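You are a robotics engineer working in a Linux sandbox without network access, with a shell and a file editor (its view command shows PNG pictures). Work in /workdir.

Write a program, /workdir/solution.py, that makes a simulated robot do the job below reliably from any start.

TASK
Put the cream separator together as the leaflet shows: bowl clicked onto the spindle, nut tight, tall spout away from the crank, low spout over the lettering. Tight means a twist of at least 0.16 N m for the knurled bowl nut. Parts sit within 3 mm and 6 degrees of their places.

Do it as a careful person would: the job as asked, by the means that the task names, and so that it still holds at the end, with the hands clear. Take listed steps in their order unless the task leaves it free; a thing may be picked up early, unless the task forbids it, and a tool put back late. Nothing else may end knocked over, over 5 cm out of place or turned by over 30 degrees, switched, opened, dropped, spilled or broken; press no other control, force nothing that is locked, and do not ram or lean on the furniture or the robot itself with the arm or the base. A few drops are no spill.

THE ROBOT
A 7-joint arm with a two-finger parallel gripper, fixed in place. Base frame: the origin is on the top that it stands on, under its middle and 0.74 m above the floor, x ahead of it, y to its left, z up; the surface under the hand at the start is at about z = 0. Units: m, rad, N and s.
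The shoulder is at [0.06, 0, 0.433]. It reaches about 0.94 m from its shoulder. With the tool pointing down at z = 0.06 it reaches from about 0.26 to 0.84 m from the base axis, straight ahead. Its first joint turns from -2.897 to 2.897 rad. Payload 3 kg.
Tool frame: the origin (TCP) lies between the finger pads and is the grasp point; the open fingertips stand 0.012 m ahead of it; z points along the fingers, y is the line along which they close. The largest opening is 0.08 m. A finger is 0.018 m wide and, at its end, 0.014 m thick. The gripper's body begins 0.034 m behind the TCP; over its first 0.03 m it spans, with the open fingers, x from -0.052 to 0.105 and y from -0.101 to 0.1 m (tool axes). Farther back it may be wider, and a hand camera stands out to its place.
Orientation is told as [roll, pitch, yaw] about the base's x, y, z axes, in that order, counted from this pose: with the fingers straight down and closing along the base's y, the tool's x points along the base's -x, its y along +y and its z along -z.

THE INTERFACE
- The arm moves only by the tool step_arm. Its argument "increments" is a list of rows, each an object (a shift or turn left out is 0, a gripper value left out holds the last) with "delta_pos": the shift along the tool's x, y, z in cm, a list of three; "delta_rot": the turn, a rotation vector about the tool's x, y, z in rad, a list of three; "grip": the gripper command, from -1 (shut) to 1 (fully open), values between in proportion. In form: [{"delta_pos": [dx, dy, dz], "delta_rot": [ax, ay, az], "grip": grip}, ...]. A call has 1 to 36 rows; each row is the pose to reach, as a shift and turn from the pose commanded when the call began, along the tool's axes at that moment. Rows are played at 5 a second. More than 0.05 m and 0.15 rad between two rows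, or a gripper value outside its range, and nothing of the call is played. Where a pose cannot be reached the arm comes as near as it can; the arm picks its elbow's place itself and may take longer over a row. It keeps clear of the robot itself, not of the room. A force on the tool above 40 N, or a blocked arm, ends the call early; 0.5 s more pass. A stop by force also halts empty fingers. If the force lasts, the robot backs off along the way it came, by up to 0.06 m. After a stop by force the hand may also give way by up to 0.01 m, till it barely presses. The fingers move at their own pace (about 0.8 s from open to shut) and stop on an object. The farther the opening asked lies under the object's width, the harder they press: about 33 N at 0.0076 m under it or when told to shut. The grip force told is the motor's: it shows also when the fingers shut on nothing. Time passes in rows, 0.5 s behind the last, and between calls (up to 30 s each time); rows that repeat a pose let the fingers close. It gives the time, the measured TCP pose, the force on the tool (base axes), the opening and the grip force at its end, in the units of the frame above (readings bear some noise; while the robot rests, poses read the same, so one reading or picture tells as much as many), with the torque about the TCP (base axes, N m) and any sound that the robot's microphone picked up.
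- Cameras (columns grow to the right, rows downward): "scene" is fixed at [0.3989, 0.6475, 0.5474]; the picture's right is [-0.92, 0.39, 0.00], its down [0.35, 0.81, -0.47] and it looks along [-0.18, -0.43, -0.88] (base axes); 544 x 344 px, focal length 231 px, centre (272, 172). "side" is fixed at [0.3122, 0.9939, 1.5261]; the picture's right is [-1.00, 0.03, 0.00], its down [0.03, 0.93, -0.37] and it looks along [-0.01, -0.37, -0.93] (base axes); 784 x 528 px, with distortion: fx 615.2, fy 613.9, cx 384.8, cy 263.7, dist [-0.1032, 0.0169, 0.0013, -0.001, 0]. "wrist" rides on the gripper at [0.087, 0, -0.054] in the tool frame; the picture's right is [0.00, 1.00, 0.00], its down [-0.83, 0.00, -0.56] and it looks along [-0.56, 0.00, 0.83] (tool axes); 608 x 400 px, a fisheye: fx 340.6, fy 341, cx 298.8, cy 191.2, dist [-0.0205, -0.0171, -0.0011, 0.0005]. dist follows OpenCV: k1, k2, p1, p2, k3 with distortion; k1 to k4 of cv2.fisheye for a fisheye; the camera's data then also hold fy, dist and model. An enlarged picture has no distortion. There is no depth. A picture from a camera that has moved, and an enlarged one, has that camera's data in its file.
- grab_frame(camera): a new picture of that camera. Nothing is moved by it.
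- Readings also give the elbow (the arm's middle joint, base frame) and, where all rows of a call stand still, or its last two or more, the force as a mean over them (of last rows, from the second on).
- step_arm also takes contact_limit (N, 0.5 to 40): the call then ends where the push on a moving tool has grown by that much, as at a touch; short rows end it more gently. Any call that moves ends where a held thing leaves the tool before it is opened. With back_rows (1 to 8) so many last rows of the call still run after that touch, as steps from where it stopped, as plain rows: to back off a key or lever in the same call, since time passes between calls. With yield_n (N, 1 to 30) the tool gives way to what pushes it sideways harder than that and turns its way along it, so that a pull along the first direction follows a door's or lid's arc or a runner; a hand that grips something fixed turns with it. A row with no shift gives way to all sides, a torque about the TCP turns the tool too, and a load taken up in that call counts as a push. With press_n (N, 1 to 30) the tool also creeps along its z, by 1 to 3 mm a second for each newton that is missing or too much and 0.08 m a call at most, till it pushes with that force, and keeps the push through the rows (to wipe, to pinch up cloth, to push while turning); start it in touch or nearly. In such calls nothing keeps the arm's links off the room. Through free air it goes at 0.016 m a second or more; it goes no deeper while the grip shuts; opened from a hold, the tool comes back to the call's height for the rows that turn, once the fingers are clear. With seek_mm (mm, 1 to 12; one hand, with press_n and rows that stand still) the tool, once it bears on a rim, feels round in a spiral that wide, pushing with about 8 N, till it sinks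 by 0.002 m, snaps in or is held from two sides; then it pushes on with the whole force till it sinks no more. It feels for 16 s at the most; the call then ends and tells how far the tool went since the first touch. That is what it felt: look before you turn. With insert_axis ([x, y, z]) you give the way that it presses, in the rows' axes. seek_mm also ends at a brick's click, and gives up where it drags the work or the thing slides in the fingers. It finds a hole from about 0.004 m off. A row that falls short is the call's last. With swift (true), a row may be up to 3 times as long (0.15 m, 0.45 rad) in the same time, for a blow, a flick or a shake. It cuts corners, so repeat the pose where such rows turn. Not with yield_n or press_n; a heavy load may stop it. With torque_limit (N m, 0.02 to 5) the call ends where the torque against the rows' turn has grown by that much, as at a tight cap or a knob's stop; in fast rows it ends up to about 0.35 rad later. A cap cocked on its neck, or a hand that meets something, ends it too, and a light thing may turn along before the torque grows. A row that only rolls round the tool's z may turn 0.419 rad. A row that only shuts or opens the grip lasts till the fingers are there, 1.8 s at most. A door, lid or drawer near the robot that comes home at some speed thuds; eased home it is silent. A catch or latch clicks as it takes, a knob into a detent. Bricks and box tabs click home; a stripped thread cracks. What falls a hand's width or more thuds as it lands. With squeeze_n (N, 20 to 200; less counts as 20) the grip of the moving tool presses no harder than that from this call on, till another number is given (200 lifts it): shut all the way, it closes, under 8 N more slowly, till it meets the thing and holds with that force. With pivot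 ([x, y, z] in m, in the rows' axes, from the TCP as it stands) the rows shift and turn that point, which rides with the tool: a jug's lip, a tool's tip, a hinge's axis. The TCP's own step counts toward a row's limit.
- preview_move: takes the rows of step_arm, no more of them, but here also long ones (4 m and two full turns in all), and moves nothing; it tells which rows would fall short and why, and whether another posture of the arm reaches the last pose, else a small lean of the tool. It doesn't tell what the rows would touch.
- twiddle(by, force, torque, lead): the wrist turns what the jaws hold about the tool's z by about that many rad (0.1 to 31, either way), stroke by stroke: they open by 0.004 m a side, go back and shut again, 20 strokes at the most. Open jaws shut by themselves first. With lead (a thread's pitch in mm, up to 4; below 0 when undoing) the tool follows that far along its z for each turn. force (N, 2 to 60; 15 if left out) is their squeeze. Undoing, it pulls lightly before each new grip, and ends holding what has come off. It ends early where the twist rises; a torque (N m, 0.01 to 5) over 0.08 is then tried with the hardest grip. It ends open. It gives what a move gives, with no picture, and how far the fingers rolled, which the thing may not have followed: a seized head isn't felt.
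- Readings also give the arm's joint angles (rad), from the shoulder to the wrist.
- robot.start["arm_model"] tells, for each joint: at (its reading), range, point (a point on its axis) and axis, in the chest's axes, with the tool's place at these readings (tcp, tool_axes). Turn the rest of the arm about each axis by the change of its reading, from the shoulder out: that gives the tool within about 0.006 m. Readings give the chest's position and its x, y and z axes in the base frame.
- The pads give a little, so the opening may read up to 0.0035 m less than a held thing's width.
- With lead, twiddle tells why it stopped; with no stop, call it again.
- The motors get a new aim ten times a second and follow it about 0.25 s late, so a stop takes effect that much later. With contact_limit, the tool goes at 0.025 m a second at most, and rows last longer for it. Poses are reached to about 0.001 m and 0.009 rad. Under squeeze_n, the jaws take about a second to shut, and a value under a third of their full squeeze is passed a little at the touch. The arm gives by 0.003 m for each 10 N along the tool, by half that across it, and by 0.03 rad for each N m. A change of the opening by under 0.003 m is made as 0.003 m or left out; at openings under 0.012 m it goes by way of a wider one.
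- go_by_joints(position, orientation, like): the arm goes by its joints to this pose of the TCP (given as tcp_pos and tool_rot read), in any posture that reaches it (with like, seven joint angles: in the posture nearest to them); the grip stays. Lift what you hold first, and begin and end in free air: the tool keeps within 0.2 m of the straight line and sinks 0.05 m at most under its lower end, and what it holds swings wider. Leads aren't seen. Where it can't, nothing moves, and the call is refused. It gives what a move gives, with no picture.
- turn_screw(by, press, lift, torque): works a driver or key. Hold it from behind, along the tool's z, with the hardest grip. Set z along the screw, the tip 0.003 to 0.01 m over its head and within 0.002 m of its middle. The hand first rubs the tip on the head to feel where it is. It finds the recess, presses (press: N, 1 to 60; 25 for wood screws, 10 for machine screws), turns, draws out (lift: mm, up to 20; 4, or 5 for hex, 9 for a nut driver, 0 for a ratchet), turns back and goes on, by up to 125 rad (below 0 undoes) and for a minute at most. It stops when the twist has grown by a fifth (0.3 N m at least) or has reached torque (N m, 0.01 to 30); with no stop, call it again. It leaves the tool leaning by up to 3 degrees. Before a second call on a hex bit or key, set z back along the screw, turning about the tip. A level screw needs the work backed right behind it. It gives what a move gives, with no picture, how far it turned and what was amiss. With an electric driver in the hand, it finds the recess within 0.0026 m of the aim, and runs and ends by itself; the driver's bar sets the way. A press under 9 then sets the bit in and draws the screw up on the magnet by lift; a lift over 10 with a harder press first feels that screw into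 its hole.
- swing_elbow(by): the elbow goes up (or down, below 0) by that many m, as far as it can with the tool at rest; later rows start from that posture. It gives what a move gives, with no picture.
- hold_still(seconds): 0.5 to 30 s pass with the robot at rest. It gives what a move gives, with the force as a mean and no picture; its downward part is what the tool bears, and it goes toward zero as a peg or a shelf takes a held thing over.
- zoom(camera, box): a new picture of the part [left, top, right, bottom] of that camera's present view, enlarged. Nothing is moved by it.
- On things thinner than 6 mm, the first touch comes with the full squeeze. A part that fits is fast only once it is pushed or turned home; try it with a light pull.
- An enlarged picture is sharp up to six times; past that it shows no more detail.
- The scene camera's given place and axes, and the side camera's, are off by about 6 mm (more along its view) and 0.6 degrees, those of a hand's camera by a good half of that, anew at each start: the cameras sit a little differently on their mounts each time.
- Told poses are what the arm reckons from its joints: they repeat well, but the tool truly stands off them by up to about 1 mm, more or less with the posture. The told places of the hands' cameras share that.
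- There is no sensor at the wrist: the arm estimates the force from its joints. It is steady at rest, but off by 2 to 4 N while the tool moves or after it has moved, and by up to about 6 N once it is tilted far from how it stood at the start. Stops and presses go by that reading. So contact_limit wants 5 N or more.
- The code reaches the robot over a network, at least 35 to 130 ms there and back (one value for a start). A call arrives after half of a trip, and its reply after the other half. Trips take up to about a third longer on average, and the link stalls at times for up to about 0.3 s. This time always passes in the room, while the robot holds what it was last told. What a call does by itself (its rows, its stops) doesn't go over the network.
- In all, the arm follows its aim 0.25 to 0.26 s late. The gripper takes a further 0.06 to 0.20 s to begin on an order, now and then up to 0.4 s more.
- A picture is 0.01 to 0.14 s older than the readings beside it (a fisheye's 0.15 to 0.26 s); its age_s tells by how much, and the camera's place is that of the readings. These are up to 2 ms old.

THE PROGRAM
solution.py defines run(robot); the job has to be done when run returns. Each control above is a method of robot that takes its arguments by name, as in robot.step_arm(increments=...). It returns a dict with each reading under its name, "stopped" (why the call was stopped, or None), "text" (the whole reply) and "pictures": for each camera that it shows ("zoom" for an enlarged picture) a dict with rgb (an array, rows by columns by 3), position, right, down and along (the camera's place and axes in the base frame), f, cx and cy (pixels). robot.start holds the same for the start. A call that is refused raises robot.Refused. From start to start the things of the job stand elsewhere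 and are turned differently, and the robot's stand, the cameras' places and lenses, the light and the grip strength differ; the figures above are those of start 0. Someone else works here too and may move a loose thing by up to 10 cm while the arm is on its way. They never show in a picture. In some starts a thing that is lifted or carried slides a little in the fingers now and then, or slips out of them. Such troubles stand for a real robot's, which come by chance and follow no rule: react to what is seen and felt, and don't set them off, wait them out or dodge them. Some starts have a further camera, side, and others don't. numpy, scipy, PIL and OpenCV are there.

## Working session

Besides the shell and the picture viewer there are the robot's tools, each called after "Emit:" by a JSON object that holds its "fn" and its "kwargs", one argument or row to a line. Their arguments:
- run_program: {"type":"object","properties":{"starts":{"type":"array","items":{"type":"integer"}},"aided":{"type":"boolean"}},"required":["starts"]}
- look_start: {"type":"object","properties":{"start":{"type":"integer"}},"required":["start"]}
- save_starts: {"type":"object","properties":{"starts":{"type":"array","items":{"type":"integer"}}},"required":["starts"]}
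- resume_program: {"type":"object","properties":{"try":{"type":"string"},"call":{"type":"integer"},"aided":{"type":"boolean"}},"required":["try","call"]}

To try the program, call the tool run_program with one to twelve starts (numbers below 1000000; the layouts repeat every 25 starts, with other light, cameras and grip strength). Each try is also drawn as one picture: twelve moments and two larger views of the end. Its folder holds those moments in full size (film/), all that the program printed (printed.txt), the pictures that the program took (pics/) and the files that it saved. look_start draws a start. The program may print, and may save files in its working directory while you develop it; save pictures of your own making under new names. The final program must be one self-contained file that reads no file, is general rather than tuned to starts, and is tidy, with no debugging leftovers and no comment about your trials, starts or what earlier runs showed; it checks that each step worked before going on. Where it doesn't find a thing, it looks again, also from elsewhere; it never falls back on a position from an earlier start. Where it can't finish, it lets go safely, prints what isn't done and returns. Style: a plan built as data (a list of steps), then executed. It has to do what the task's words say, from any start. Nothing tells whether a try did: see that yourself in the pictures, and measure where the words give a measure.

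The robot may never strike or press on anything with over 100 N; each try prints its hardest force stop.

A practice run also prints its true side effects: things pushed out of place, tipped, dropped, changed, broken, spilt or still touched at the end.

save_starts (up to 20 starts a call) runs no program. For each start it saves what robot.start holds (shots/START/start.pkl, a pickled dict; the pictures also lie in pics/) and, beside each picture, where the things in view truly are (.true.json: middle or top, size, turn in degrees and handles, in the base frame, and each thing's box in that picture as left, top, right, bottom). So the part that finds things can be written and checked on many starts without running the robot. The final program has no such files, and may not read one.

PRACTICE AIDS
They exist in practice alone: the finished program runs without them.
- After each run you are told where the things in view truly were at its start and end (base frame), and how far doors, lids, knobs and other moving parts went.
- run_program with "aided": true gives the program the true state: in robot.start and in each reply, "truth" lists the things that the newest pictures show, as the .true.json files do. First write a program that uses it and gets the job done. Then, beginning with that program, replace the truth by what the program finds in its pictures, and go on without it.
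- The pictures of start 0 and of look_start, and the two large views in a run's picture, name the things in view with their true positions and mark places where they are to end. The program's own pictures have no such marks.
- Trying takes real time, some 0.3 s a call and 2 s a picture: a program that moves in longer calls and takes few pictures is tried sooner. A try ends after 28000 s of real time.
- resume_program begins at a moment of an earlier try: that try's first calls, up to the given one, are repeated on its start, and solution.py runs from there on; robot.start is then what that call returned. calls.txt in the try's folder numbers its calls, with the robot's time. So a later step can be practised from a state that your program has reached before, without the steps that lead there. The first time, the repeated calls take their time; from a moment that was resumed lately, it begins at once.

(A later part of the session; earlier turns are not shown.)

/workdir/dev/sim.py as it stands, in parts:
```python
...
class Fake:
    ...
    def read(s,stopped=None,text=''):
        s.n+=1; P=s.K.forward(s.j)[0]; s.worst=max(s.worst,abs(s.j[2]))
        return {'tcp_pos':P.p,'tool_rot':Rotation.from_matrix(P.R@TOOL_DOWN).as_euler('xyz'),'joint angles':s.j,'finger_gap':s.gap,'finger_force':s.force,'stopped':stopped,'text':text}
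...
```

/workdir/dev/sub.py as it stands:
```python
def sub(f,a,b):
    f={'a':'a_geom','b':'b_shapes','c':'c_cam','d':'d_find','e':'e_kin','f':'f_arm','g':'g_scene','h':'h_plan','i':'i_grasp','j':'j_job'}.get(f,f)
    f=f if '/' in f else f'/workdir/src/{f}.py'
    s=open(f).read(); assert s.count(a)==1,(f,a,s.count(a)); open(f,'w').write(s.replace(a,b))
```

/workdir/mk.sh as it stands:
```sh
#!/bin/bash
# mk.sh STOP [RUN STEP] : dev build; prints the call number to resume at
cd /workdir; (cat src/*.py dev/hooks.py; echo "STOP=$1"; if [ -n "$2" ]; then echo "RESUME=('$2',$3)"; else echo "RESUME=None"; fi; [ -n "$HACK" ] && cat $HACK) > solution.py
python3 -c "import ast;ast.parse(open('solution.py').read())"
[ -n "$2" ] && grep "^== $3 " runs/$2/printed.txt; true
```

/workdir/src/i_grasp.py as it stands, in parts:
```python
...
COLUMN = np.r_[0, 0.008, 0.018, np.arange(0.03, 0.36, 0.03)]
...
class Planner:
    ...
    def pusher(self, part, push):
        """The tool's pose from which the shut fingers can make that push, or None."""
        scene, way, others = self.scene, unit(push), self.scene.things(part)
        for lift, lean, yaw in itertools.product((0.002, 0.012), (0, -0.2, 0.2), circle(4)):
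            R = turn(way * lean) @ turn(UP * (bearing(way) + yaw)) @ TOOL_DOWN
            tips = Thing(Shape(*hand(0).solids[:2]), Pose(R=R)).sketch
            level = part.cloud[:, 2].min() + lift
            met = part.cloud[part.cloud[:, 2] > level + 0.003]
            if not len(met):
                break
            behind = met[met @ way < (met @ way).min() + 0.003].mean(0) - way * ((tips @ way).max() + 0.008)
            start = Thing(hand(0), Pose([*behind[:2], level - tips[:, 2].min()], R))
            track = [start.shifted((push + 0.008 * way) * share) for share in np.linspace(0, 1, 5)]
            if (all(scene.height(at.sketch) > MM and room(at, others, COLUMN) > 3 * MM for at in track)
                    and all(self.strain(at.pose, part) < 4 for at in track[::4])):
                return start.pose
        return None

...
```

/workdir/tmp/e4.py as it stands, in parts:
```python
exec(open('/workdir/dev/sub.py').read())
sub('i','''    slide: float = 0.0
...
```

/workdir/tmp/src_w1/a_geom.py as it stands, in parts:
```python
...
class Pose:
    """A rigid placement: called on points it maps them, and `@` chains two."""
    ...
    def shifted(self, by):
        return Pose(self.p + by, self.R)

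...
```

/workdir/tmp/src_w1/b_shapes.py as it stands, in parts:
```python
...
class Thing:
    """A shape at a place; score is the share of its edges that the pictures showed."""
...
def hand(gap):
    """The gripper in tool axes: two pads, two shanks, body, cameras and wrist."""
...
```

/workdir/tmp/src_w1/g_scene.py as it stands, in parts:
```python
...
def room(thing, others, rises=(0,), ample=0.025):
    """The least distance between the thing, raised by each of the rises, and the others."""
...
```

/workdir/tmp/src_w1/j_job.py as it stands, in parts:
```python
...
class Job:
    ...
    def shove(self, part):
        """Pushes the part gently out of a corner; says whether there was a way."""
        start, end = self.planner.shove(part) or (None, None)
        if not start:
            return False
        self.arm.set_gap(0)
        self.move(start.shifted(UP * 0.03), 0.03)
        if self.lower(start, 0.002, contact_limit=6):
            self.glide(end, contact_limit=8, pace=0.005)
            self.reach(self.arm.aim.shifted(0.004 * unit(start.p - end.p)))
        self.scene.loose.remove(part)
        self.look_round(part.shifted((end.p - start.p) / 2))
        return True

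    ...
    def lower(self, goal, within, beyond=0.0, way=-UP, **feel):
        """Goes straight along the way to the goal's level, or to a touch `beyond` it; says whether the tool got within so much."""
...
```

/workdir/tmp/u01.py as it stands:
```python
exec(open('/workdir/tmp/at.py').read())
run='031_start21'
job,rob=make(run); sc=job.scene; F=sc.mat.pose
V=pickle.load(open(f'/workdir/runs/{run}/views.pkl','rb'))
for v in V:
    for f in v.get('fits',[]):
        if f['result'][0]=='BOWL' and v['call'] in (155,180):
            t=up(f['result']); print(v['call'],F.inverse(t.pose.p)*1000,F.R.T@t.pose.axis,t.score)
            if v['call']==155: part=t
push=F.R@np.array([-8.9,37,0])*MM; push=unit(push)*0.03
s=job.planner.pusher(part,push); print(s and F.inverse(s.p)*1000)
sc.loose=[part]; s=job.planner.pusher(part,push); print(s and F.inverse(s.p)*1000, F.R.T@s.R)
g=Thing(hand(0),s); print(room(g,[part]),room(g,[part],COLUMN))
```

```bash
cd /workdir; export OMP_NUM_THREADS=1; python3 - <<'E'
exec(open('/workdir/dev/sub.py').read())
sub('i','''            start = Thing(hand(0), Pose([*behind[:2], level - tips[:, 2].min()], R))
            track = [start.shifted((push + 0.008 * way) * share) for share in np.linspace(0, 1, 5)]
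''','''            nearest = Thing(hand(0), Pose([*behind[:2], level - tips[:, 2].min()], R))
            starts = (nearest.shifted(-way * back) for back in np.arange(0, 0.025, 0.004))
            start = next((start for start in starts if room(start, [part], COLUMN) > 0.006), None)
            if not start:
                continue
            track = [start.shifted((push + 0.008 * way) * share) for share in np.linspace(0, 1, 5)]
''')
sub('j','''if self.lower(start, 0.002, contact_limit=6):''','''if self.lower(start, 0.002, contact_limit=6, pace=0.003):''')
E
python3 tmp/u01.py; cat tmp/st_a.txt tmp/st_b.txt | cut -c1-200
```

```text
155 [-141.608  -67.869   42.497] [ 0.107  0.953 -0.285] 0.6113397015049118
180 [-138.122  -51.28    40.31 ] [-0.028  0.96  -0.278] 0.5302838132560447
180 [-138.136  -51.281   40.288] [-0.028  0.96  -0.278] 0.5137389572226424
None
32 ok L21 distributor [-427. -150.] t180 t180g1/30 t125g1/38  j3 1.0 53s
33 ok L21 top disc [-135.   49.] t125 t125g1/24 t125g1/52  j3 0.1 59s
157 ok L0 disc 1 [ -2. 139.] t180 t180g1/15 t125g1/24  j3 0.3 72s
163 ok L11 float [ 316. -168.] t0   j3 0.1 22sTraceback (most recent call last):
  File "/workdir/tmp/u01.py", line 12, in <module>
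    sc.loose=[part]; s=job.planner.pusher(part,push); print(s and F.inverse(s.p)*1000, F.R.T@s.R)
                                                                                             ^^^
AttributeError: 'NoneType' object has no attribute 'R'
```

```bash
cd /workdir; export OMP_NUM_THREADS=1; kill 5131 5137; timeout 570 python3 dev/sim.py 031_start22 031_start21 031_start69 031_start51 2>&1 | cut -c1-220
```

```text
## 031_start22
   bowl bottom t0low cg0/15 t99g0/24 t106g0/46 calls 46 j3 0.1
   stopper t76g5/26 calls 32 j3 0.2
   219s
## 031_start21
bowl bottom: there was no room for the hand round it
   bowl bottom noroute t2skimmg0/15 t0skimmg0/15 t16bowl g1/29 t1skimmg0/1 shove t103g0/2 t106g0/48 calls 131 j3 0.1
   stopper aside12/11 t100g4/14 aside12/11 t86g0/41 calls 54 j3 0.3
   284s
## 031_start69
   bowl bottom noroute noroute calls 15 j3 0.1
```

```bash
cd /workdir; export OMP_NUM_THREADS=1; cat tmp/st_a.txt | cut -c1-200; pkill -f stress.py; (timeout 500 python3 dev/sim.py 031_start69 030_start62 > tmp/s1.txt 2>&1 &) ; timeout 500 python3 dev/sim.py 031_start51 031_start58 2>&1 | cut -c1-220; cat tmp/s1.txt | cut -c1-220
```

```text
32 ok L21 distributor [-427. -150.] t180 t180g1/30 t125g1/38  j3 1.0 53s
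33 ok L21 top disc [-135.   49.] t125 t125g1/24 t125g1/52  j3 0.1 59s
34 ok L1 bowl bottom [-144.   19.] t107 t1low cg0/16 t107g0/15 t106g0/46  j3 0.1 69s
35 ok L2 disc 6 [  52. -127.] t180 t180g1/30 t125g1/38  j3 0.9 45s
36 ok L9 distributor [-355. -132.] t123 t123g1/50  j3 0.2 31s
37 ok L3 low spout [-339.  140.] t0   j3 0.1 4s
38 ok L6 hood [-36. 157.] t0 aside43/7 aside68/13 aside21/13 {'there is no clear way ': 1} j3 0.4 37s
39 ok L24 hood [-193.  167.] t90 t90g1/33  j3 0.1 3s
40 ok L14 float chamber [188. -14.] t0   j3 0.1 1s
41 ok L16 stopper [ 94. 151.] t84 t84g4/16 t86g0/41  j3 0.1 44s
42 ok L2 float chamber [133. -65.] t0   j3 0.1 7s
43 ok L12 tall spout [-394.  220.] t0   j3 0.1 17s
44 ok L16 distributor [-425. -209.] t180 t180g1/30 t125g1/35  j3 0.1 50s
45 ok L23 nut [ 80. -97.] t90 t90g0/21  j3 0.1 22s
46 ok L12 stopper [165. 140.] t94 t94g0/26 t86g0/41  j3 0.1 24s
47 ok L2 float chamber [ 65. 200.] t0   j3 0.1 11s
48 ok L3 disc 6 [-154. -209.] t133 t133g1/58  j3 0.1 15s
49 ok L1 disc 6 [188. 164.] t180 t180g1/30 t125g1/24  j3 0.5 60s
50 ok L19 float [ 475. -140.] t134 t134g1/32  j3 0.1 51s
51 ok L9 stopper [204. 124.] t84 t84g4/44 t86g0/26  j3 0.1 40s
52 ok L24 tall spout [-242.  138.] t0   j3 0.1 9s
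53 ok L18 bowl bottom [ -36. -148.] t107 t0skimmg0/15 t107g0/49  j3 0.1 27s
## 031_start51
   bowl bottom noroute noroute noroute calls 14 j3 0.1
   hood t90g1/33 t90g1/33 calls 48 j3 0.1
   stopper aside21/25 t85g5/20 t86g5/41 calls 49 j3 0.1
   471s
## 031_start69
   bowl bottom noroute noroute calls 15 j3 0.1
   173s
## 030_start62
   bowl bottom noroute calls 13 j3 0.4
   stopper t86g4/29 aside24/22 t86g0/56 calls 48 j3 0.1
   197s
```

```bash
cd /workdir; pkill -f sim.py
./mk.sh 99; rm -rf tmp/src_v032; cp -r src tmp/src_v032; df -h /workdir | tail -1
```

```text
/dev/vda        252G  4.7G   77G   6% /
```

Emit:
{"fn": "run_program", "kwargs": {
  "starts": [47,89,94,45,46,50,52,53,59,61,63,67],
  "aided": false
}}

```text
start 47: the program ran to its end; ended at 1367 s after 560 calls; force stops 0; side effects: cs plug is still touched; picture: runs/032_start47/film.png
truly, at the start (base frame, m): copper distributor middle [0.513, -0.316, 0.012], turned 102.0 degrees; skimming disc middle [0.535, -0.045, 0.022], turned 90.0 degrees; skimming disc middle [0.535, 0.045, 0.022], turned 90.0 degrees; skimming disc middle [0.548, 0.145, 0.022], turned 106.0 degrees; skimming disc middle [0.535, 0.225, 0.022], turned 90.0 degrees; skimming disc middle [0.535, 0.315, 0.022], turned 90.0 degrees; skimming disc middle [0.278, 0.254, 0.022], turned -88.0 degrees; brass top disc middle [0.535, -0.135, 0.023], turned 90.0 degrees; bowl hood middle [0.257, 0.096, 0.064], turned -97.0 degrees; tall milk spout middle [0.287, -0.175, 0.054], turned 105.0 degrees; low cream spout middle [0.434, -0.139, 0.031], turned -90.0 degrees; float chamber middle [0.41, 0.376, 0.03], turned 173.0 degrees; copper float middle [0.441, 0.589, 0.023], turned 80.0 degrees; milk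 tank middle [0.335, 0.535, 0.044], turned 90.0 degrees; tank stopper middle [0.252, 0.39, 0.014], turned 21.0 degrees; bowl bottom middle [0.406, 0.051, 0.04], turned 92.0 degrees
truly, at the end (base frame, m): copper distributor middle [0.385, 0.18, 0.124], turned 167.0 degrees; skimming disc middle [0.385, 0.18, 0.174], turned 142.0 degrees; skimming disc middle [0.385, 0.181, 0.184], turned 96.0 degrees; skimming disc middle [0.385, 0.181, 0.164], turned 142.0 degrees; skimming disc middle [0.385, 0.181, 0.134], turned 100.0 degrees; skimming disc middle [0.385, 0.181, 0.154], turned 98.0 degrees; skimming disc middle [0.385, 0.181, 0.144], turned 8.0 degrees; brass top disc middle [0.385, 0.181, 0.194], turned -157.0 degrees; bowl hood middle [0.384, 0.18, 0.166], turned -90.0 degrees; tall milk spout middle [0.385, 0.151, 0.172], turned -90.0 degrees; low cream spout middle [0.414, 0.18, 0.229], turned 0.0 degrees; float chamber middle [0.386, 0.18, 0.262], turned 156.0 degrees; copper float middle [0.385, 0.181, 0.265], turned 102.0 degrees; milk tank middle [0.386, 0.18, 0.307], turned 48.0 degrees; tank stopper middle [0.424, -0.182, 0.048], turned 3.0 degrees; bowl bottom middle [0.385, 0.18, 0.169], turned -90.0 degrees
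lf.scene.stack)
  File "solution.py", line 2125, in fit
    views[-1].rec.setdefault('fits', []).append(dict(who=who, prior=pk(thing), result=pk(t), doubt=doubt, others=[pk(o) for o in others]))
                                                                    ~~^^^^^^^
  File "solution.py", line 2118, in <lambda>
    pk = lambda t: t and (NAME[t.shape], t.pose.p, t.pose.R, t.score)
                          ~~~~^^^^^^^^^
KeyError: <<run_path>.Shape object at 0x7fdf2ef4f890>

-                                                                                                                                                                                                                                                                                                                                                                                                                                                                                                                                                                                                                                                                                                                                                                                                                                                                                                                                                                                                                                                                                                                                                                                                                                                                                                                                                                                                                                                                                                                                                                                                                                                                                                                                                                                                                                                                                                                                                                                            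                                                                                    done real 8454s

start 89: the program ran to its end; ended at 963 s after 396 calls; force stops 0; side effects: cs plug is still touched; picture: runs/032_start89/film.png
truly, at the start (base frame, m): copper distributor middle [0.668, 0.05, 0.012], turned 156.0 degrees; skimming disc middle [0.551, 0.276, 0.022], turned 135.0 degrees; skimming disc middle [0.488, 0.34, 0.022], turned 135.0 degrees; skimming disc middle [0.449, 0.418, 0.022], turned -43.0 degrees; skimming disc middle [0.361, 0.467, 0.022], turned 135.0 degrees; skimming disc middle [0.336, 0.541, 0.022], turned -136.0 degrees; skimming disc middle [0.223, 0.58, 0.022], turned -122.0 degrees; brass top disc middle [0.615, 0.212, 0.023], turned 135.0 degrees; bowl hood middle [0.285, 0.119, 0.061], turned -102.0 degrees; tall milk spout middle [0.463, -0.005, 0.054], turned -24.0 degrees; low cream spout middle [0.547, 0.138, 0.031], turned -45.0 degrees; float chamber middle [0.151, 0.502, 0.03], turned 140.0 degrees; copper float middle [0.069, 0.779, 0.013], turned -84.0 degrees; milk tank middle [0.0, 0.544, 0.044], turned 135.0 degrees; tank stopper middle [0.042, 0.425, 0.018], turned 161.0 degrees; bowl bottom middle [0.431, 0.24, 0.073], turned 135.0 degrees
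truly, at the end (base frame, m): copper distributor middle [0.286, 0.328, 0.124], turned -143.0 degrees; skimming disc middle [0.286, 0.328, 0.144], turned 176.0 degrees; skimming disc middle [0.286, 0.328, 0.184], turned 160.0 degrees; skimming disc middle [0.286, 0.328, 0.134], turned -71.0 degrees; skimming disc middle [0.286, 0.328, 0.164], turned 132.0 degrees; skimming disc middle [0.286, 0.328, 0.174], turned -155.0 degrees; skimming disc middle [0.286, 0.328, 0.154], turned -129.0 degrees; brass top disc middle [0.286, 0.328, 0.194], turned 140.0 degrees; bowl hood middle [0.286, 0.328, 0.166], turned -43.0 degrees; tall milk spout middle [0.307, 0.308, 0.172], turned -45.0 degrees; low cream spout middle [0.306, 0.349, 0.229], turned 45.0 degrees; float chamber middle [0.286, 0.329, 0.262], turned 123.0 degrees; copper float middle [0.286, 0.328, 0.265], turned -176.0 degrees; milk tank middle [0.286, 0.329, 0.307], turned 100.0 degrees; tank stopper middle [0.47, 0.173, 0.043], turned 53.0 degrees; bowl bottom middle [0.286, 0.328, 0.169], turned 148.0 degrees
lf.scene.stack)
  File "solution.py", line 2125, in fit
    views[-1].rec.setdefault('fits', []).append(dict(who=who, prior=pk(thing), result=pk(t), doubt=doubt, others=[pk(o) for o in others]))
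                                                                    ~~^^^^^^^
  File "solution.py", line 2118, in <lambda>
    pk = lambda t: t and (NAME[t.shape], t.pose.p, t.pose.R, t.score)
                          ~~~~^^^^^^^^^
KeyError: <<run_path>.Shape object at 0x7f4ef161b890>

-                                                                                                                                                                                                                                                                                                                                                                                                                                                                                                                                                                                                                                                                                                                                                                                                                                                                                                                                                                                                                                                                                                                                                                                                                                                                                                                                                                                                                                                                                                                                                                                                                                                                                                                                                                                                                                                                                                                                                                                                                                                                                done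 real 7214s

start 94: the program ran to its end; ended at 1024 s after 422 calls; force stops 1, the hardest at 40 N; side effects: cs plug is still touched; picture: runs/032_start94/film.png
truly, at the start (base frame, m): copper distributor middle [0.598, 0.02, 0.012], turned 25.0 degrees; skimming disc middle [0.445, 0.241, 0.022], turned 135.0 degrees; skimming disc middle [0.397, 0.322, 0.022], turned -92.0 degrees; skimming disc middle [0.327, 0.39, 0.022], turned -125.0 degrees; skimming disc middle [0.254, 0.431, 0.022], turned 135.0 degrees; skimming disc middle [0.042, 0.337, 0.022], turned 41.0 degrees; skimming disc middle [0.115, 0.588, 0.022], turned -165.0 degrees; brass top disc middle [0.509, 0.177, 0.023], turned 135.0 degrees; bowl hood middle [0.231, 0.067, 0.064], turned 164.0 degrees; tall milk spout middle [0.299, -0.078, 0.046], turned -159.0 degrees; low cream spout middle [0.441, 0.102, 0.031], turned -45.0 degrees; float chamber middle [0.11, 0.431, 0.03], turned 47.0 degrees; copper float middle [-0.02, 0.748, 0.013], turned -109.0 degrees; milk tank middle [-0.106, 0.509, 0.044], turned 135.0 degrees; tank stopper middle [-0.047, 0.313, 0.04], turned 28.0 degrees; bowl bottom middle [0.325, 0.205, 0.073], turned 135.0 degrees
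truly, at the end (base frame, m): copper distributor middle [0.18, 0.294, 0.124], turned 52.0 degrees; skimming disc middle [0.18, 0.293, 0.134], turned 167.0 degrees; skimming disc middle [0.18, 0.293, 0.154], turned -70.0 degrees; skimming disc middle [0.18, 0.294, 0.144], turned -110.0 degrees; skimming disc middle [0.18, 0.294, 0.164], turned 96.0 degrees; skimming disc middle [0.18, 0.293, 0.184], turned -113.0 degrees; skimming disc middle [0.18, 0.293, 0.174], turned 134.0 degrees; brass top disc middle [0.18, 0.293, 0.194], turned 130.0 degrees; bowl hood middle [0.18, 0.293, 0.166], turned -120.0 degrees; tall milk spout middle [0.201, 0.273, 0.172], turned -46.0 degrees; low cream spout middle [0.201, 0.315, 0.229], turned 45.0 degrees; float chamber middle [0.18, 0.293, 0.262], turned 49.0 degrees; copper float middle [0.181, 0.293, 0.265], turned -104.0 degrees; milk tank middle [0.18, 0.293, 0.307], turned 79.0 degrees; tank stopper middle [-0.047, 0.312, 0.065], turned 28.0 degrees; bowl bottom middle [0.18, 0.293, 0.169], turned 130.0 degrees
lf.scene.stack)
  File "solution.py", line 2125, in fit
    views[-1].rec.setdefault('fits', []).append(dict(who=who, prior=pk(thing), result=pk(t), doubt=doubt, others=[pk(o) for o in others]))
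                                                                    ~~^^^^^^^
  File "solution.py", line 2118, in <lambda>
    pk = lambda t: t and (NAME[t.shape], t.pose.p, t.pose.R, t.score)
                          ~~~~^^^^^^^^^
KeyError: <<run_path>.Shape object at 0x7fea3c87f890>

-                                                                                                                                                                                                                                                                                                                                                                                                                                                                                                                                                                                                                                                                                                                                                                                                                                                                                                                                                                                                                                                                                                                                                                                                                                                                                                                                                                                                                                                                                                                                                                                                                                                                                                                                                                                                                                                                                                                                                                                                                                                                                done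 real 6579s

start 45: the program ran to its end; ended at 879 s after 391 calls; force stops 0; side effects: cs plug is still touched; picture: runs/032_start45/film.png
truly, at the start (base frame, m): copper distributor middle [0.708, 0.16, 0.022], turned -10.0 degrees; skimming disc middle [0.551, 0.276, 0.022], turned 135.0 degrees; skimming disc middle [0.488, 0.34, 0.022], turned 135.0 degrees; skimming disc middle [0.443, 0.414, 0.022], turned 43.0 degrees; skimming disc middle [0.249, 0.468, 0.022], turned -109.0 degrees; skimming disc middle [0.389, 0.491, 0.022], turned 101.0 degrees; skimming disc middle [0.233, 0.594, 0.022], turned 135.0 degrees; brass top disc middle [0.615, 0.212, 0.023], turned 135.0 degrees; bowl hood middle [0.366, 0.067, 0.064], turned 147.0 degrees; tall milk spout middle [0.491, -0.038, 0.054], turned 63.0 degrees; low cream spout middle [0.547, 0.138, 0.031], turned -45.0 degrees; float chamber middle [0.152, 0.513, 0.03], turned 135.0 degrees; copper float middle [0.043, 0.663, 0.023], turned 149.0 degrees; milk tank middle [0.0, 0.544, 0.044], turned 135.0 degrees; tank stopper middle [0.07, 0.336, 0.04], turned -17.0 degrees; bowl bottom middle [0.431, 0.24, 0.073], turned 135.0 degrees
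truly, at the end (base frame, m): copper distributor middle [0.287, 0.329, 0.124], turned 37.0 degrees; skimming disc middle [0.286, 0.329, 0.174], turned 157.0 degrees; skimming disc middle [0.286, 0.329, 0.184], turned -175.0 degrees; skimming disc middle [0.286, 0.329, 0.154], turned 58.0 degrees; skimming disc middle [0.286, 0.329, 0.144], turned -157.0 degrees; skimming disc middle [0.286, 0.329, 0.164], turned 107.0 degrees; skimming disc middle [0.286, 0.329, 0.134], turned 128.0 degrees; brass top disc middle [0.286, 0.329, 0.194], turned 126.0 degrees; bowl hood middle [0.286, 0.329, 0.166], turned 158.0 degrees; tall milk spout middle [0.306, 0.309, 0.172], turned -45.0 degrees; low cream spout middle [0.307, 0.351, 0.229], turned 45.0 degrees; float chamber middle [0.286, 0.329, 0.262], turned 122.0 degrees; copper float middle [0.287, 0.329, 0.265], turned -119.0 degrees; milk tank middle [0.286, 0.329, 0.307], turned 97.0 degrees; tank stopper middle [0.071, 0.336, 0.065], turned -17.0 degrees; bowl bottom middle [0.286, 0.329, 0.169], turned 146.0 degrees
lf.scene.stack)
  File "solution.py", line 2125, in fit
    views[-1].rec.setdefault('fits', []).append(dict(who=who, prior=pk(thing), result=pk(t), doubt=doubt, others=[pk(o) for o in others]))
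                                                                    ~~^^^^^^^
  File "solution.py", line 2118, in <lambda>
    pk = lambda t: t and (NAME[t.shape], t.pose.p, t.pose.R, t.score)
                          ~~~~^^^^^^^^^
KeyError: <<run_path>.Shape object at 0x7fef28537890>

-                                                                                                                                                                                                                                                                                                                                                                                                                                                                                                                                                                                                                                                                                                                                                                                                                                                                                                                                                                                                                                                                                                                                                                                                                                                                                                                                                                                                                                                                                                                                                                                                                                                                                                                                                                                                                                                                                                                                                                                                                                                                                done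 real 6430s

start 46: the program ran to its end; ended at 1440 s after 606 calls; force stops 0; side effects: cs plug is still touched; picture: runs/032_start46/film.png
truly, at the start (base frame, m): copper distributor middle [0.744, 0.118, 0.022], turned 153.0 degrees; skimming disc middle [0.587, 0.241, 0.022], turned 135.0 degrees; skimming disc middle [0.54, 0.32, 0.022], turned 114.0 degrees; skimming disc middle [0.474, 0.388, 0.022], turned -166.0 degrees; skimming disc middle [0.396, 0.431, 0.022], turned 135.0 degrees; skimming disc middle [0.361, 0.513, 0.022], turned -33.0 degrees; skimming disc middle [0.269, 0.559, 0.022], turned 135.0 degrees; brass top disc middle [0.651, 0.177, 0.023], turned 135.0 degrees; bowl hood middle [0.319, 0.087, 0.061], turned 131.0 degrees; tall milk spout middle [0.473, -0.059, 0.054], turned -156.0 degrees; low cream spout middle [0.582, 0.102, 0.031], turned -45.0 degrees; float chamber middle [0.213, 0.483, 0.03], turned -48.0 degrees; copper float middle [0.119, 0.731, 0.019], turned 66.0 degrees; milk tank middle [0.088, 0.56, 0.044], turned 143.0 degrees; tank stopper middle [0.139, 0.297, 0.016], turned 98.0 degrees; bowl bottom middle [0.423, 0.204, 0.033], turned -131.0 degrees
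truly, at the end (base frame, m): copper distributor middle [0.322, 0.294, 0.124], turned -156.0 degrees; skimming disc middle [0.322, 0.294, 0.154], turned 98.0 degrees; skimming disc middle [0.322, 0.294, 0.174], turned 113.0 degrees; skimming disc middle [0.322, 0.294, 0.184], turned -113.0 degrees; skimming disc middle [0.321, 0.294, 0.144], turned 115.0 degrees; skimming disc middle [0.322, 0.294, 0.164], turned -67.0 degrees; skimming disc middle [0.322, 0.294, 0.134], turned 140.0 degrees; brass top disc middle [0.321, 0.294, 0.194], turned -162.0 degrees; bowl hood middle [0.322, 0.294, 0.166], turned -138.0 degrees; tall milk spout middle [0.342, 0.273, 0.172], turned -45.0 degrees; low cream spout middle [0.342, 0.314, 0.229], turned 44.0 degrees; float chamber middle [0.322, 0.295, 0.262], turned -64.0 degrees; copper float middle [0.321, 0.295, 0.265], turned 66.0 degrees; milk tank middle [0.322, 0.295, 0.307], turned 93.0 degrees; tank stopper middle [0.492, 0.096, 0.045], turned 163.0 degrees; bowl bottom middle [0.322, 0.294, 0.169], turned -55.0 degrees
lf.scene.stack)
  File "solution.py", line 2125, in fit
    views[-1].rec.setdefault('fits', []).append(dict(who=who, prior=pk(thing), result=pk(t), doubt=doubt, others=[pk(o) for o in others]))
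                                                                    ~~^^^^^^^
  File "solution.py", line 2118, in <lambda>
    pk = lambda t: t and (NAME[t.shape], t.pose.p, t.pose.R, t.score)
                          ~~~~^^^^^^^^^
KeyError: <<run_path>.Shape object at 0x7fe904873890>

-                                                                                                                                                                                                                                                                                                                                                                                                                                                                                                                                                                                                                                                                                                                                                                                                                                                                                                                                                                                                                                                                                                                                                                                                                                                                                                                                                                                                                                                                                                                                                                                                                                                                                                                                                                                                                                                                                                                                                                                                                                                                                done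 real 8563s

start 50: the program ran to its end; ended at 1097 s after 502 calls; force stops 1, the hardest at 40 N; side effects: none; picture: runs/032_start50/film.png
truly, at the start (base frame, m): copper distributor middle [0.72, 0.14, 0.012], turned 160.0 degrees; skimming disc middle [0.516, 0.311, 0.022], turned 135.0 degrees; skimming disc middle [0.369, 0.536, 0.021], turned -28.0 degrees; skimming disc middle [0.476, 0.429, 0.021], turned 114.0 degrees; skimming disc middle [0.226, 0.502, 0.022], turned 130.0 degrees; skimming disc middle [0.294, 0.591, 0.022], turned 112.0 degrees; skimming disc middle [0.199, 0.682, 0.022], turned 107.0 degrees; brass top disc middle [0.58, 0.248, 0.023], turned 135.0 degrees; bowl hood middle [0.315, 0.195, 0.064], turned 135.0 degrees; tall milk spout middle [0.446, 0.011, 0.054], turned -58.0 degrees; low cream spout middle [0.511, 0.173, 0.031], turned -45.0 degrees; float chamber middle [0.117, 0.548, 0.03], turned 135.0 degrees; copper float middle [0.01, 0.707, 0.023], turned 82.0 degrees; milk tank middle [-0.035, 0.58, 0.044], turned 135.0 degrees; tank stopper middle [0.069, 0.378, 0.017], turned -46.0 degrees; bowl bottom middle [0.375, 0.308, 0.04], turned 149.0 degrees
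truly, at the end (base frame, m): copper distributor middle [0.25, 0.365, 0.124], turned -144.0 degrees; skimming disc middle [0.25, 0.365, 0.134], turned 171.0 degrees; skimming disc middle [0.251, 0.365, 0.184], turned -25.0 degrees; skimming disc middle [0.25, 0.365, 0.174], turned 144.0 degrees; skimming disc middle [0.25, 0.365, 0.144], turned 108.0 degrees; skimming disc middle [0.25, 0.365, 0.164], turned 96.0 degrees; skimming disc middle [0.25, 0.365, 0.154], turned 97.0 degrees; brass top disc middle [0.251, 0.365, 0.194], turned -111.0 degrees; bowl hood middle [0.251, 0.365, 0.166], turned 173.0 degrees; tall milk spout middle [0.271, 0.344, 0.172], turned -45.0 degrees; low cream spout middle [0.272, 0.385, 0.229], turned 45.0 degrees; float chamber middle [0.251, 0.364, 0.262], turned 126.0 degrees; copper float middle [0.251, 0.364, 0.265], turned -9.0 degrees; milk tank middle [0.251, 0.364, 0.307], turned 93.0 degrees; tank stopper middle [0.467, 0.213, 0.019], turned -121.0 degrees; bowl bottom middle [0.251, 0.365, 0.169], turned -47.0 degrees
262.2 -46.0 367.9] e[-0.9 0.7 0.2]r5 j-0.06,-0.65 F[-0.9 -0.2 -1.7] g9.0/32 
    #500 go_b0  t1092.0 p[-262.9 -46.3 267.6] e[-0.2 0.4 -0.1]r2 j-0.04,-0.90 F[0.9 -1.0 -0.1] g9.0/32 
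    #501 go_b0  t1093.6 p[-262.6 -46.6 192.8] e[-0.2 0.8 0.1]r3 j-0.07,-1.18 F[0.7 -0.8 0.5] g0.0/24 heard: thud stopped: the held thing left the tool
On withdrawing: it slipped out of the fingers
    #502 step8  t1096.5 p[-263.1 -46.2 488.8] e[-0.2 0.9 -1.1]r3 j-0.01,-0.50 F[-0.6 -1.0 -1.0] g0.0/24 
-                                                                                                                                                                                                                                                                                                                                                                                                                                                                                                                                                                                                                                                                                                                                                                                                                                                                                                                                                                                                                                                                                                                                                                                                                                                                                                                                                                                                                                                                                                                                                                                                                                                                                                                                                                                                                                                                                                                                                                                                                                                                                done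 real 8383s

start 52: the program ran to its end; ended at 962 s after 420 calls; force stops 0; side effects: cs plug is still touched; picture: runs/032_start52/film.png
truly, at the start (base frame, m): copper distributor middle [0.706, 0.071, 0.012], turned 165.0 degrees; skimming disc middle [0.551, 0.276, 0.022], turned 135.0 degrees; skimming disc middle [0.524, 0.371, 0.022], turned 41.0 degrees; skimming disc middle [0.433, 0.429, 0.022], turned -16.0 degrees; skimming disc middle [0.344, 0.465, 0.022], turned -52.0 degrees; skimming disc middle [0.297, 0.53, 0.022], turned 135.0 degrees; skimming disc middle [0.233, 0.594, 0.022], turned 135.0 degrees; brass top disc middle [0.615, 0.212, 0.023], turned 135.0 degrees; bowl hood middle [0.362, 0.129, 0.064], turned -83.0 degrees; tall milk spout middle [0.423, -0.029, 0.048], turned -91.0 degrees; low cream spout middle [0.547, 0.138, 0.031], turned -45.0 degrees; float chamber middle [0.162, 0.421, 0.03], turned -168.0 degrees; copper float middle [0.001, 0.717, 0.013], turned 166.0 degrees; milk tank middle [0.027, 0.534, 0.044], turned 41.0 degrees; tank stopper middle [0.078, 0.361, 0.016], turned -46.0 degrees; bowl bottom middle [0.431, 0.24, 0.073], turned 135.0 degrees
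truly, at the end (base frame, m): copper distributor middle [0.287, 0.329, 0.124], turned -143.0 degrees; skimming disc middle [0.286, 0.328, 0.144], turned 159.0 degrees; skimming disc middle [0.287, 0.328, 0.184], turned 49.0 degrees; skimming disc middle [0.287, 0.329, 0.154], turned -8.0 degrees; skimming disc middle [0.286, 0.328, 0.164], turned -21.0 degrees; skimming disc middle [0.286, 0.329, 0.174], turned 139.0 degrees; skimming disc middle [0.286, 0.329, 0.134], turned 114.0 degrees; brass top disc middle [0.286, 0.328, 0.194], turned 143.0 degrees; bowl hood middle [0.286, 0.329, 0.166], turned -53.0 degrees; tall milk spout middle [0.307, 0.308, 0.172], turned -45.0 degrees; low cream spout middle [0.307, 0.35, 0.229], turned 45.0 degrees; float chamber middle [0.287, 0.33, 0.262], turned 161.0 degrees; copper float middle [0.287, 0.329, 0.265], turned 134.0 degrees; milk tank middle [0.286, 0.329, 0.307], turned 9.0 degrees; tank stopper middle [0.468, 0.174, 0.046], turned -127.0 degrees; bowl bottom middle [0.286, 0.329, 0.169], turned 171.0 degrees
lf.scene.stack)
  File "solution.py", line 2125, in fit
    views[-1].rec.setdefault('fits', []).append(dict(who=who, prior=pk(thing), result=pk(t), doubt=doubt, others=[pk(o) for o in others]))
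                                                                    ~~^^^^^^^
  File "solution.py", line 2118, in <lambda>
    pk = lambda t: t and (NAME[t.shape], t.pose.p, t.pose.R, t.score)
                          ~~~~^^^^^^^^^
KeyError: <<run_path>.Shape object at 0x7fed766a7890>

-                                                                                                                                                                                                                                                                                                                                                                                                                                                                                                                                                                                                                                                                                                                                                                                                                                                                                                                                                                                                                                                                                                                                                                                                                                                                                                                                                                                                                                                                                                                                                                                                                                                                                                                                                                                                                                                                                                                                                                                                                                                                                done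 real 6892s

start 53: the program ran to its end; ended at 1355 s after 555 calls; force stops 0; side effects: cs plug is still touched; picture: runs/032_start53/film.png
truly, at the start (base frame, m): copper distributor middle [0.537, -0.342, 0.012], turned 144.0 degrees; skimming disc middle [0.585, -0.095, 0.022], turned 90.0 degrees; skimming disc middle [0.572, -0.003, 0.022], turned 162.0 degrees; skimming disc middle [0.619, 0.086, 0.022], turned -18.0 degrees; skimming disc middle [0.598, 0.208, 0.022], turned 58.0 degrees; skimming disc middle [0.621, 0.336, 0.022], turned 167.0 degrees; skimming disc middle [0.478, 0.25, 0.022], turned -84.0 degrees; brass top disc middle [0.585, -0.185, 0.023], turned 90.0 degrees; bowl hood middle [0.319, -0.02, 0.064], turned 85.0 degrees; tall milk spout middle [0.257, -0.198, 0.047], turned 135.0 degrees; low cream spout middle [0.484, -0.19, 0.031], turned -90.0 degrees; float chamber middle [0.47, 0.355, 0.03], turned 90.0 degrees; copper float middle [0.577, 0.615, 0.013], turned 120.0 degrees; milk tank middle [0.385, 0.485, 0.044], turned 90.0 degrees; tank stopper middle [0.286, 0.274, 0.04], turned 97.0 degrees; bowl bottom middle [0.478, 0.015, 0.033], turned 25.0 degrees
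truly, at the end (base frame, m): copper distributor middle [0.436, 0.131, 0.124], turned -169.0 degrees; skimming disc middle [0.436, 0.13, 0.184], turned 48.0 degrees; skimming disc middle [0.436, 0.13, 0.174], turned -145.0 degrees; skimming disc middle [0.436, 0.13, 0.144], turned -8.0 degrees; skimming disc middle [0.435, 0.13, 0.154], turned 48.0 degrees; skimming disc middle [0.436, 0.13, 0.164], turned 159.0 degrees; skimming disc middle [0.436, 0.13, 0.134], turned 137.0 degrees; brass top disc middle [0.436, 0.13, 0.194], turned 139.0 degrees; bowl hood middle [0.436, 0.131, 0.166], turned -128.0 degrees; tall milk spout middle [0.435, 0.101, 0.172], turned -90.0 degrees; low cream spout middle [0.465, 0.129, 0.229], turned 0.0 degrees; float chamber middle [0.436, 0.13, 0.262], turned 54.0 degrees; copper float middle [0.435, 0.13, 0.265], turned 157.0 degrees; milk tank middle [0.435, 0.129, 0.307], turned 51.0 degrees; tank stopper middle [0.285, 0.274, 0.066], turned 97.0 degrees; bowl bottom middle [0.435, 0.131, 0.169], turned -143.0 degrees
f.scene.stack)
  File "solution.py", line 2125, in fit
    views[-1].rec.setdefault('fits', []).append(dict(who=who, prior=pk(thing), result=pk(t), doubt=doubt, others=[pk(o) for o in others]))
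                                                                    ~~^^^^^^^
  File "solution.py", line 2118, in <lambda>
    pk = lambda t: t and (NAME[t.shape], t.pose.p, t.pose.R, t.score)
                          ~~~~^^^^^^^^^
KeyError: <<run_path>.Shape object at 0x7f12f5fcf890>

-                                                                                                                                                                                                                                                                                                                                                                                                                                                                                                                                                                                                                                                                                                                                                                                                                                                                                                                                                                                                                                                                                                                                                                                                                                                                                                                                                                                                                                                                                                                                                                                                                                                                                                                                                                                                                                                                                                                                                                                                                                                                                done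 real 10728s

start 59: the program ran to its end; ended at 1243 s after 559 calls; force stops 0; side effects: cs plug is still touched; picture: runs/032_start59/film.png
truly, at the start (base frame, m): copper distributor middle [0.569, -0.23, 0.022], turned -166.0 degrees; skimming disc middle [0.535, -0.045, 0.022], turned 90.0 degrees; skimming disc middle [0.535, 0.045, 0.022], turned 90.0 degrees; skimming disc middle [0.267, 0.128, 0.022], turned 96.0 degrees; skimming disc middle [0.574, 0.219, 0.022], turned 74.0 degrees; skimming disc middle [0.57, 0.328, 0.022], turned 96.0 degrees; skimming disc middle [0.578, 0.418, 0.022], turned -149.0 degrees; brass top disc middle [0.535, -0.135, 0.023], turned 90.0 degrees; bowl hood middle [0.262, 0.007, 0.064], turned -24.0 degrees; tall milk spout middle [0.267, -0.218, 0.055], turned 18.0 degrees; low cream spout middle [0.434, -0.139, 0.031], turned -90.0 degrees; float chamber middle [0.407, 0.376, 0.03], turned -17.0 degrees; copper float middle [0.485, 0.66, 0.013], turned 65.0 degrees; milk tank middle [0.381, 0.535, 0.044], turned 90.0 degrees; tank stopper middle [0.243, 0.309, 0.013], turned 27.0 degrees; bowl bottom middle [0.38, 0.008, 0.033], turned -156.0 degrees
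truly, at the end (base frame, m): copper distributor middle [0.385, 0.18, 0.124], turned -74.0 degrees; skimming disc middle [0.385, 0.18, 0.174], turned -127.0 degrees; skimming disc middle [0.385, 0.18, 0.144], turned 158.0 degrees; skimming disc middle [0.385, 0.18, 0.164], turned 11.0 degrees; skimming disc middle [0.385, 0.18, 0.134], turned 63.0 degrees; skimming disc middle [0.385, 0.18, 0.184], turned 111.0 degrees; skimming disc middle [0.385, 0.18, 0.154], turned -147.0 degrees; brass top disc middle [0.385, 0.18, 0.194], turned 140.0 degrees; bowl hood middle [0.385, 0.18, 0.166], turned 7.0 degrees; tall milk spout middle [0.385, 0.151, 0.172], turned -90.0 degrees; low cream spout middle [0.414, 0.181, 0.229], turned 0.0 degrees; float chamber middle [0.385, 0.181, 0.262], turned -35.0 degrees; copper float middle [0.385, 0.18, 0.265], turned -43.0 degrees; milk tank middle [0.385, 0.181, 0.307], turned 49.0 degrees; tank stopper middle [0.425, -0.179, 0.044], turned 5.0 degrees; bowl bottom middle [0.385, 0.18, 0.169], turned -101.0 degrees
lf.scene.stack)
  File "solution.py", line 2125, in fit
    views[-1].rec.setdefault('fits', []).append(dict(who=who, prior=pk(thing), result=pk(t), doubt=doubt, others=[pk(o) for o in others]))
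                                                                    ~~^^^^^^^
  File "solution.py", line 2118, in <lambda>
    pk = lambda t: t and (NAME[t.shape], t.pose.p, t.pose.R, t.score)
                          ~~~~^^^^^^^^^
KeyError: <<run_path>.Shape object at 0x7f09869e3890>

-                                                                                                                                                                                                                                                                                                                                                                                                                                                                                                                                                                                                                                                                                                                                                                                                                                                                                                                                                                                                                                                                                                                                                                                                                                                                                                                                                                                                                                                                                                                                                                                                                                                                                                                                                                                                                                                                                                                                                                                                                                                                                done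 real 7976s

start 61: the program ran to its end; ended at 890 s after 407 calls; force stops 0; side effects: cs plug is still touched; picture: runs/032_start61/film.png
truly, at the start (base frame, m): copper distributor middle [0.634, 0.178, 0.019], turned 57.0 degrees; skimming disc middle [0.498, 0.35, 0.022], turned -127.0 degrees; skimming disc middle [0.445, 0.418, 0.022], turned -93.0 degrees; skimming disc middle [0.365, 0.509, 0.022], turned 50.0 degrees; skimming disc middle [0.29, 0.537, 0.022], turned 135.0 degrees; skimming disc middle [0.225, 0.609, 0.022], turned 121.0 degrees; skimming disc middle [0.172, 0.68, 0.022], turned 161.0 degrees; brass top disc middle [0.544, 0.283, 0.023], turned 135.0 degrees; bowl hood middle [0.272, 0.255, 0.064], turned -100.0 degrees; tall milk spout middle [0.351, 0.031, 0.046], turned -124.0 degrees; low cream spout middle [0.476, 0.208, 0.031], turned -45.0 degrees; float chamber middle [0.095, 0.57, 0.03], turned 105.0 degrees; copper float middle [0.063, 0.774, 0.023], turned 88.0 degrees; milk tank middle [-0.071, 0.615, 0.044], turned 135.0 degrees; tank stopper middle [0.024, 0.452, 0.019], turned -34.0 degrees; bowl bottom middle [0.361, 0.311, 0.073], turned 135.0 degrees
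truly, at the end (base frame, m): copper distributor middle [0.216, 0.4, 0.124], turned 107.0 degrees; skimming disc middle [0.216, 0.399, 0.184], turned -96.0 degrees; skimming disc middle [0.215, 0.399, 0.164], turned -52.0 degrees; skimming disc middle [0.215, 0.4, 0.154], turned 77.0 degrees; skimming disc middle [0.216, 0.399, 0.134], turned 127.0 degrees; skimming disc middle [0.215, 0.399, 0.174], turned 117.0 degrees; skimming disc middle [0.216, 0.4, 0.144], turned 142.0 degrees; brass top disc middle [0.216, 0.4, 0.194], turned 173.0 degrees; bowl hood middle [0.216, 0.4, 0.166], turned -83.0 degrees; tall milk spout middle [0.236, 0.379, 0.172], turned -45.0 degrees; low cream spout middle [0.237, 0.421, 0.229], turned 45.0 degrees; float chamber middle [0.216, 0.4, 0.262], turned 96.0 degrees; copper float middle [0.217, 0.4, 0.265], turned 76.0 degrees; milk tank middle [0.215, 0.399, 0.307], turned 99.0 degrees; tank stopper middle [0.442, 0.229, 0.049], turned 125.0 degrees; bowl bottom middle [0.216, 0.399, 0.169], turned 144.0 degrees
lf.scene.stack)
  File "solution.py", line 2125, in fit
    views[-1].rec.setdefault('fits', []).append(dict(who=who, prior=pk(thing), result=pk(t), doubt=doubt, others=[pk(o) for o in others]))
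                                                                    ~~^^^^^^^
  File "solution.py", line 2118, in <lambda>
    pk = lambda t: t and (NAME[t.shape], t.pose.p, t.pose.R, t.score)
                          ~~~~^^^^^^^^^
KeyError: <<run_path>.Shape object at 0x7f82535b7890>

-                                                                                                                                                                                                                                                                                                                                                                                                                                                                                                                                                                                                                                                                                                                                                                                                                                                                                                                                                                                                                                                                                                                                                                                                                                                                                                                                                                                                                                                                                                                                                                                                                                                                                                                                                                                                                                                                                                                                                                                                                                                                                done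 real 6597s

start 63: the program ran to its end; ended at 1006 s after 456 calls; force stops 0; side effects: cs plug is still touched; picture: runs/032_start63/film.png
truly, at the start (base frame, m): copper distributor middle [0.629, 0.202, 0.022], turned 41.0 degrees; skimming disc middle [0.481, 0.347, 0.022], turned 135.0 degrees; skimming disc middle [0.417, 0.41, 0.022], turned 135.0 degrees; skimming disc middle [0.37, 0.499, 0.022], turned 106.0 degrees; skimming disc middle [0.25, 0.523, 0.022], turned -39.0 degrees; skimming disc middle [0.265, 0.624, 0.022], turned 32.0 degrees; skimming disc middle [0.141, 0.728, 0.022], turned 90.0 degrees; brass top disc middle [0.544, 0.283, 0.023], turned 135.0 degrees; bowl hood middle [0.266, 0.257, 0.064], turned -133.0 degrees; tall milk spout middle [0.363, 0.041, 0.051], turned 81.0 degrees; low cream spout middle [0.476, 0.208, 0.031], turned -45.0 degrees; float chamber middle [0.081, 0.583, 0.03], turned 135.0 degrees; copper float middle [-0.005, 0.764, 0.023], turned -171.0 degrees; milk tank middle [-0.071, 0.615, 0.044], turned 135.0 degrees; tank stopper middle [0.01, 0.445, 0.018], turned 83.0 degrees; bowl bottom middle [0.361, 0.311, 0.073], turned 135.0 degrees
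truly, at the end (base frame, m): copper distributor middle [0.216, 0.4, 0.124], turned 96.0 degrees; skimming disc middle [0.215, 0.4, 0.144], turned 160.0 degrees; skimming disc middle [0.216, 0.399, 0.134], turned -167.0 degrees; skimming disc middle [0.215, 0.4, 0.164], turned 142.0 degrees; skimming disc middle [0.216, 0.4, 0.184], turned -136.0 degrees; skimming disc middle [0.215, 0.4, 0.174], turned 26.0 degrees; skimming disc middle [0.216, 0.4, 0.154], turned 74.0 degrees; brass top disc middle [0.216, 0.4, 0.194], turned 143.0 degrees; bowl hood middle [0.215, 0.399, 0.166], turned -122.0 degrees; tall milk spout middle [0.236, 0.379, 0.172], turned -45.0 degrees; low cream spout middle [0.236, 0.42, 0.229], turned 45.0 degrees; float chamber middle [0.215, 0.4, 0.262], turned 106.0 degrees; copper float middle [0.215, 0.4, 0.265], turned 161.0 degrees; milk tank middle [0.215, 0.4, 0.307], turned 94.0 degrees; tank stopper middle [0.443, 0.23, 0.045], turned 64.0 degrees; bowl bottom middle [0.216, 0.4, 0.169], turned 148.0 degrees
lf.scene.stack)
  File "solution.py", line 2125, in fit
    views[-1].rec.setdefault('fits', []).append(dict(who=who, prior=pk(thing), result=pk(t), doubt=doubt, others=[pk(o) for o in others]))
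                                                                    ~~^^^^^^^
  File "solution.py", line 2118, in <lambda>
    pk = lambda t: t and (NAME[t.shape], t.pose.p, t.pose.R, t.score)
                          ~~~~^^^^^^^^^
KeyError: <<run_path>.Shape object at 0x7f63c7e73890>

-                                                                                                                                                                                                                                                                                                                                                                                                                                                                                                                                                                                                                                                                                                                                                                                                                                                                                                                                                                                                                                                                                                                                                                                                                                                                                                                                                                                                                                                                                                                                                                                                                                                                                                                                                                                                                                                                                                                                                                                                                                                                                done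 real 6686s

start 67: the program ran to its end; ended at 954 s after 438 calls; force stops 0; side effects: cs plug is still touched; picture: runs/032_start67/film.png
truly, at the start (base frame, m): copper distributor middle [0.449, -0.344, 0.012], turned -107.0 degrees; skimming disc middle [0.585, -0.095, 0.022], turned 90.0 degrees; skimming disc middle [0.618, -0.001, 0.022], turned -89.0 degrees; skimming disc middle [0.328, 0.262, 0.022], turned 0.0 degrees; skimming disc middle [0.615, 0.172, 0.022], turned 122.0 degrees; skimming disc middle [0.605, 0.297, 0.022], turned 61.0 degrees; skimming disc middle [0.605, 0.389, 0.022], turned -109.0 degrees; brass top disc middle [0.585, -0.185, 0.023], turned 90.0 degrees; bowl hood middle [0.307, -0.055, 0.064], turned -23.0 degrees; tall milk spout middle [0.256, -0.2, 0.046], turned 148.0 degrees; low cream spout middle [0.484, -0.19, 0.031], turned -90.0 degrees; float chamber middle [0.47, 0.355, 0.03], turned 90.0 degrees; copper float middle [0.598, 0.475, 0.023], turned 116.0 degrees; milk tank middle [0.458, 0.504, 0.044], turned -79.0 degrees; tank stopper middle [0.3, 0.358, 0.014], turned 147.0 degrees; bowl bottom middle [0.489, -0.04, 0.033], turned -44.0 degrees
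truly, at the end (base frame, m): copper distributor middle [0.435, 0.13, 0.124], turned -52.0 degrees; skimming disc middle [0.435, 0.13, 0.184], turned 126.0 degrees; skimming disc middle [0.435, 0.13, 0.164], turned -52.0 degrees; skimming disc middle [0.435, 0.13, 0.154], turned 8.0 degrees; skimming disc middle [0.435, 0.13, 0.144], turned 109.0 degrees; skimming disc middle [0.435, 0.13, 0.174], turned 65.0 degrees; skimming disc middle [0.435, 0.13, 0.134], turned -113.0 degrees; brass top disc middle [0.435, 0.13, 0.194], turned 144.0 degrees; bowl hood middle [0.435, 0.13, 0.166], turned 52.0 degrees; tall milk spout middle [0.435, 0.102, 0.172], turned -90.0 degrees; low cream spout middle [0.465, 0.13, 0.229], turned 0.0 degrees; float chamber middle [0.436, 0.129, 0.262], turned 59.0 degrees; copper float middle [0.436, 0.13, 0.265], turned 14.0 degrees; milk tank middle [0.435, 0.13, 0.307], turned -118.0 degrees; tank stopper middle [0.477, -0.148, 0.044], turned -120.0 degrees; bowl bottom middle [0.435, 0.13, 0.169], turned -90.0 degrees
lf.scene.stack)
  File "solution.py", line 2125, in fit
    views[-1].rec.setdefault('fits', []).append(dict(who=who, prior=pk(thing), result=pk(t), doubt=doubt, others=[pk(o) for o in others]))
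                                                                    ~~^^^^^^^
  File "solution.py", line 2118, in <lambda>
    pk = lambda t: t and (NAME[t.shape], t.pose.p, t.pose.R, t.score)
                          ~~~~^^^^^^^^^
KeyError: <<run_path>.Shape object at 0x7fe1a28db890>

-                                                                                                                                                                                                                                                                                                                                                                                                                                                                                                                                                                                                                                                                                                                                                                                                                                                                                                                                                                                                                                                                                                                                                                                                                                                                                                                                                                                                                                                                                                                                                                                                                                                                                                                                                                                                                                                                                                                                                                                                                                                                                done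 real 6570s
```

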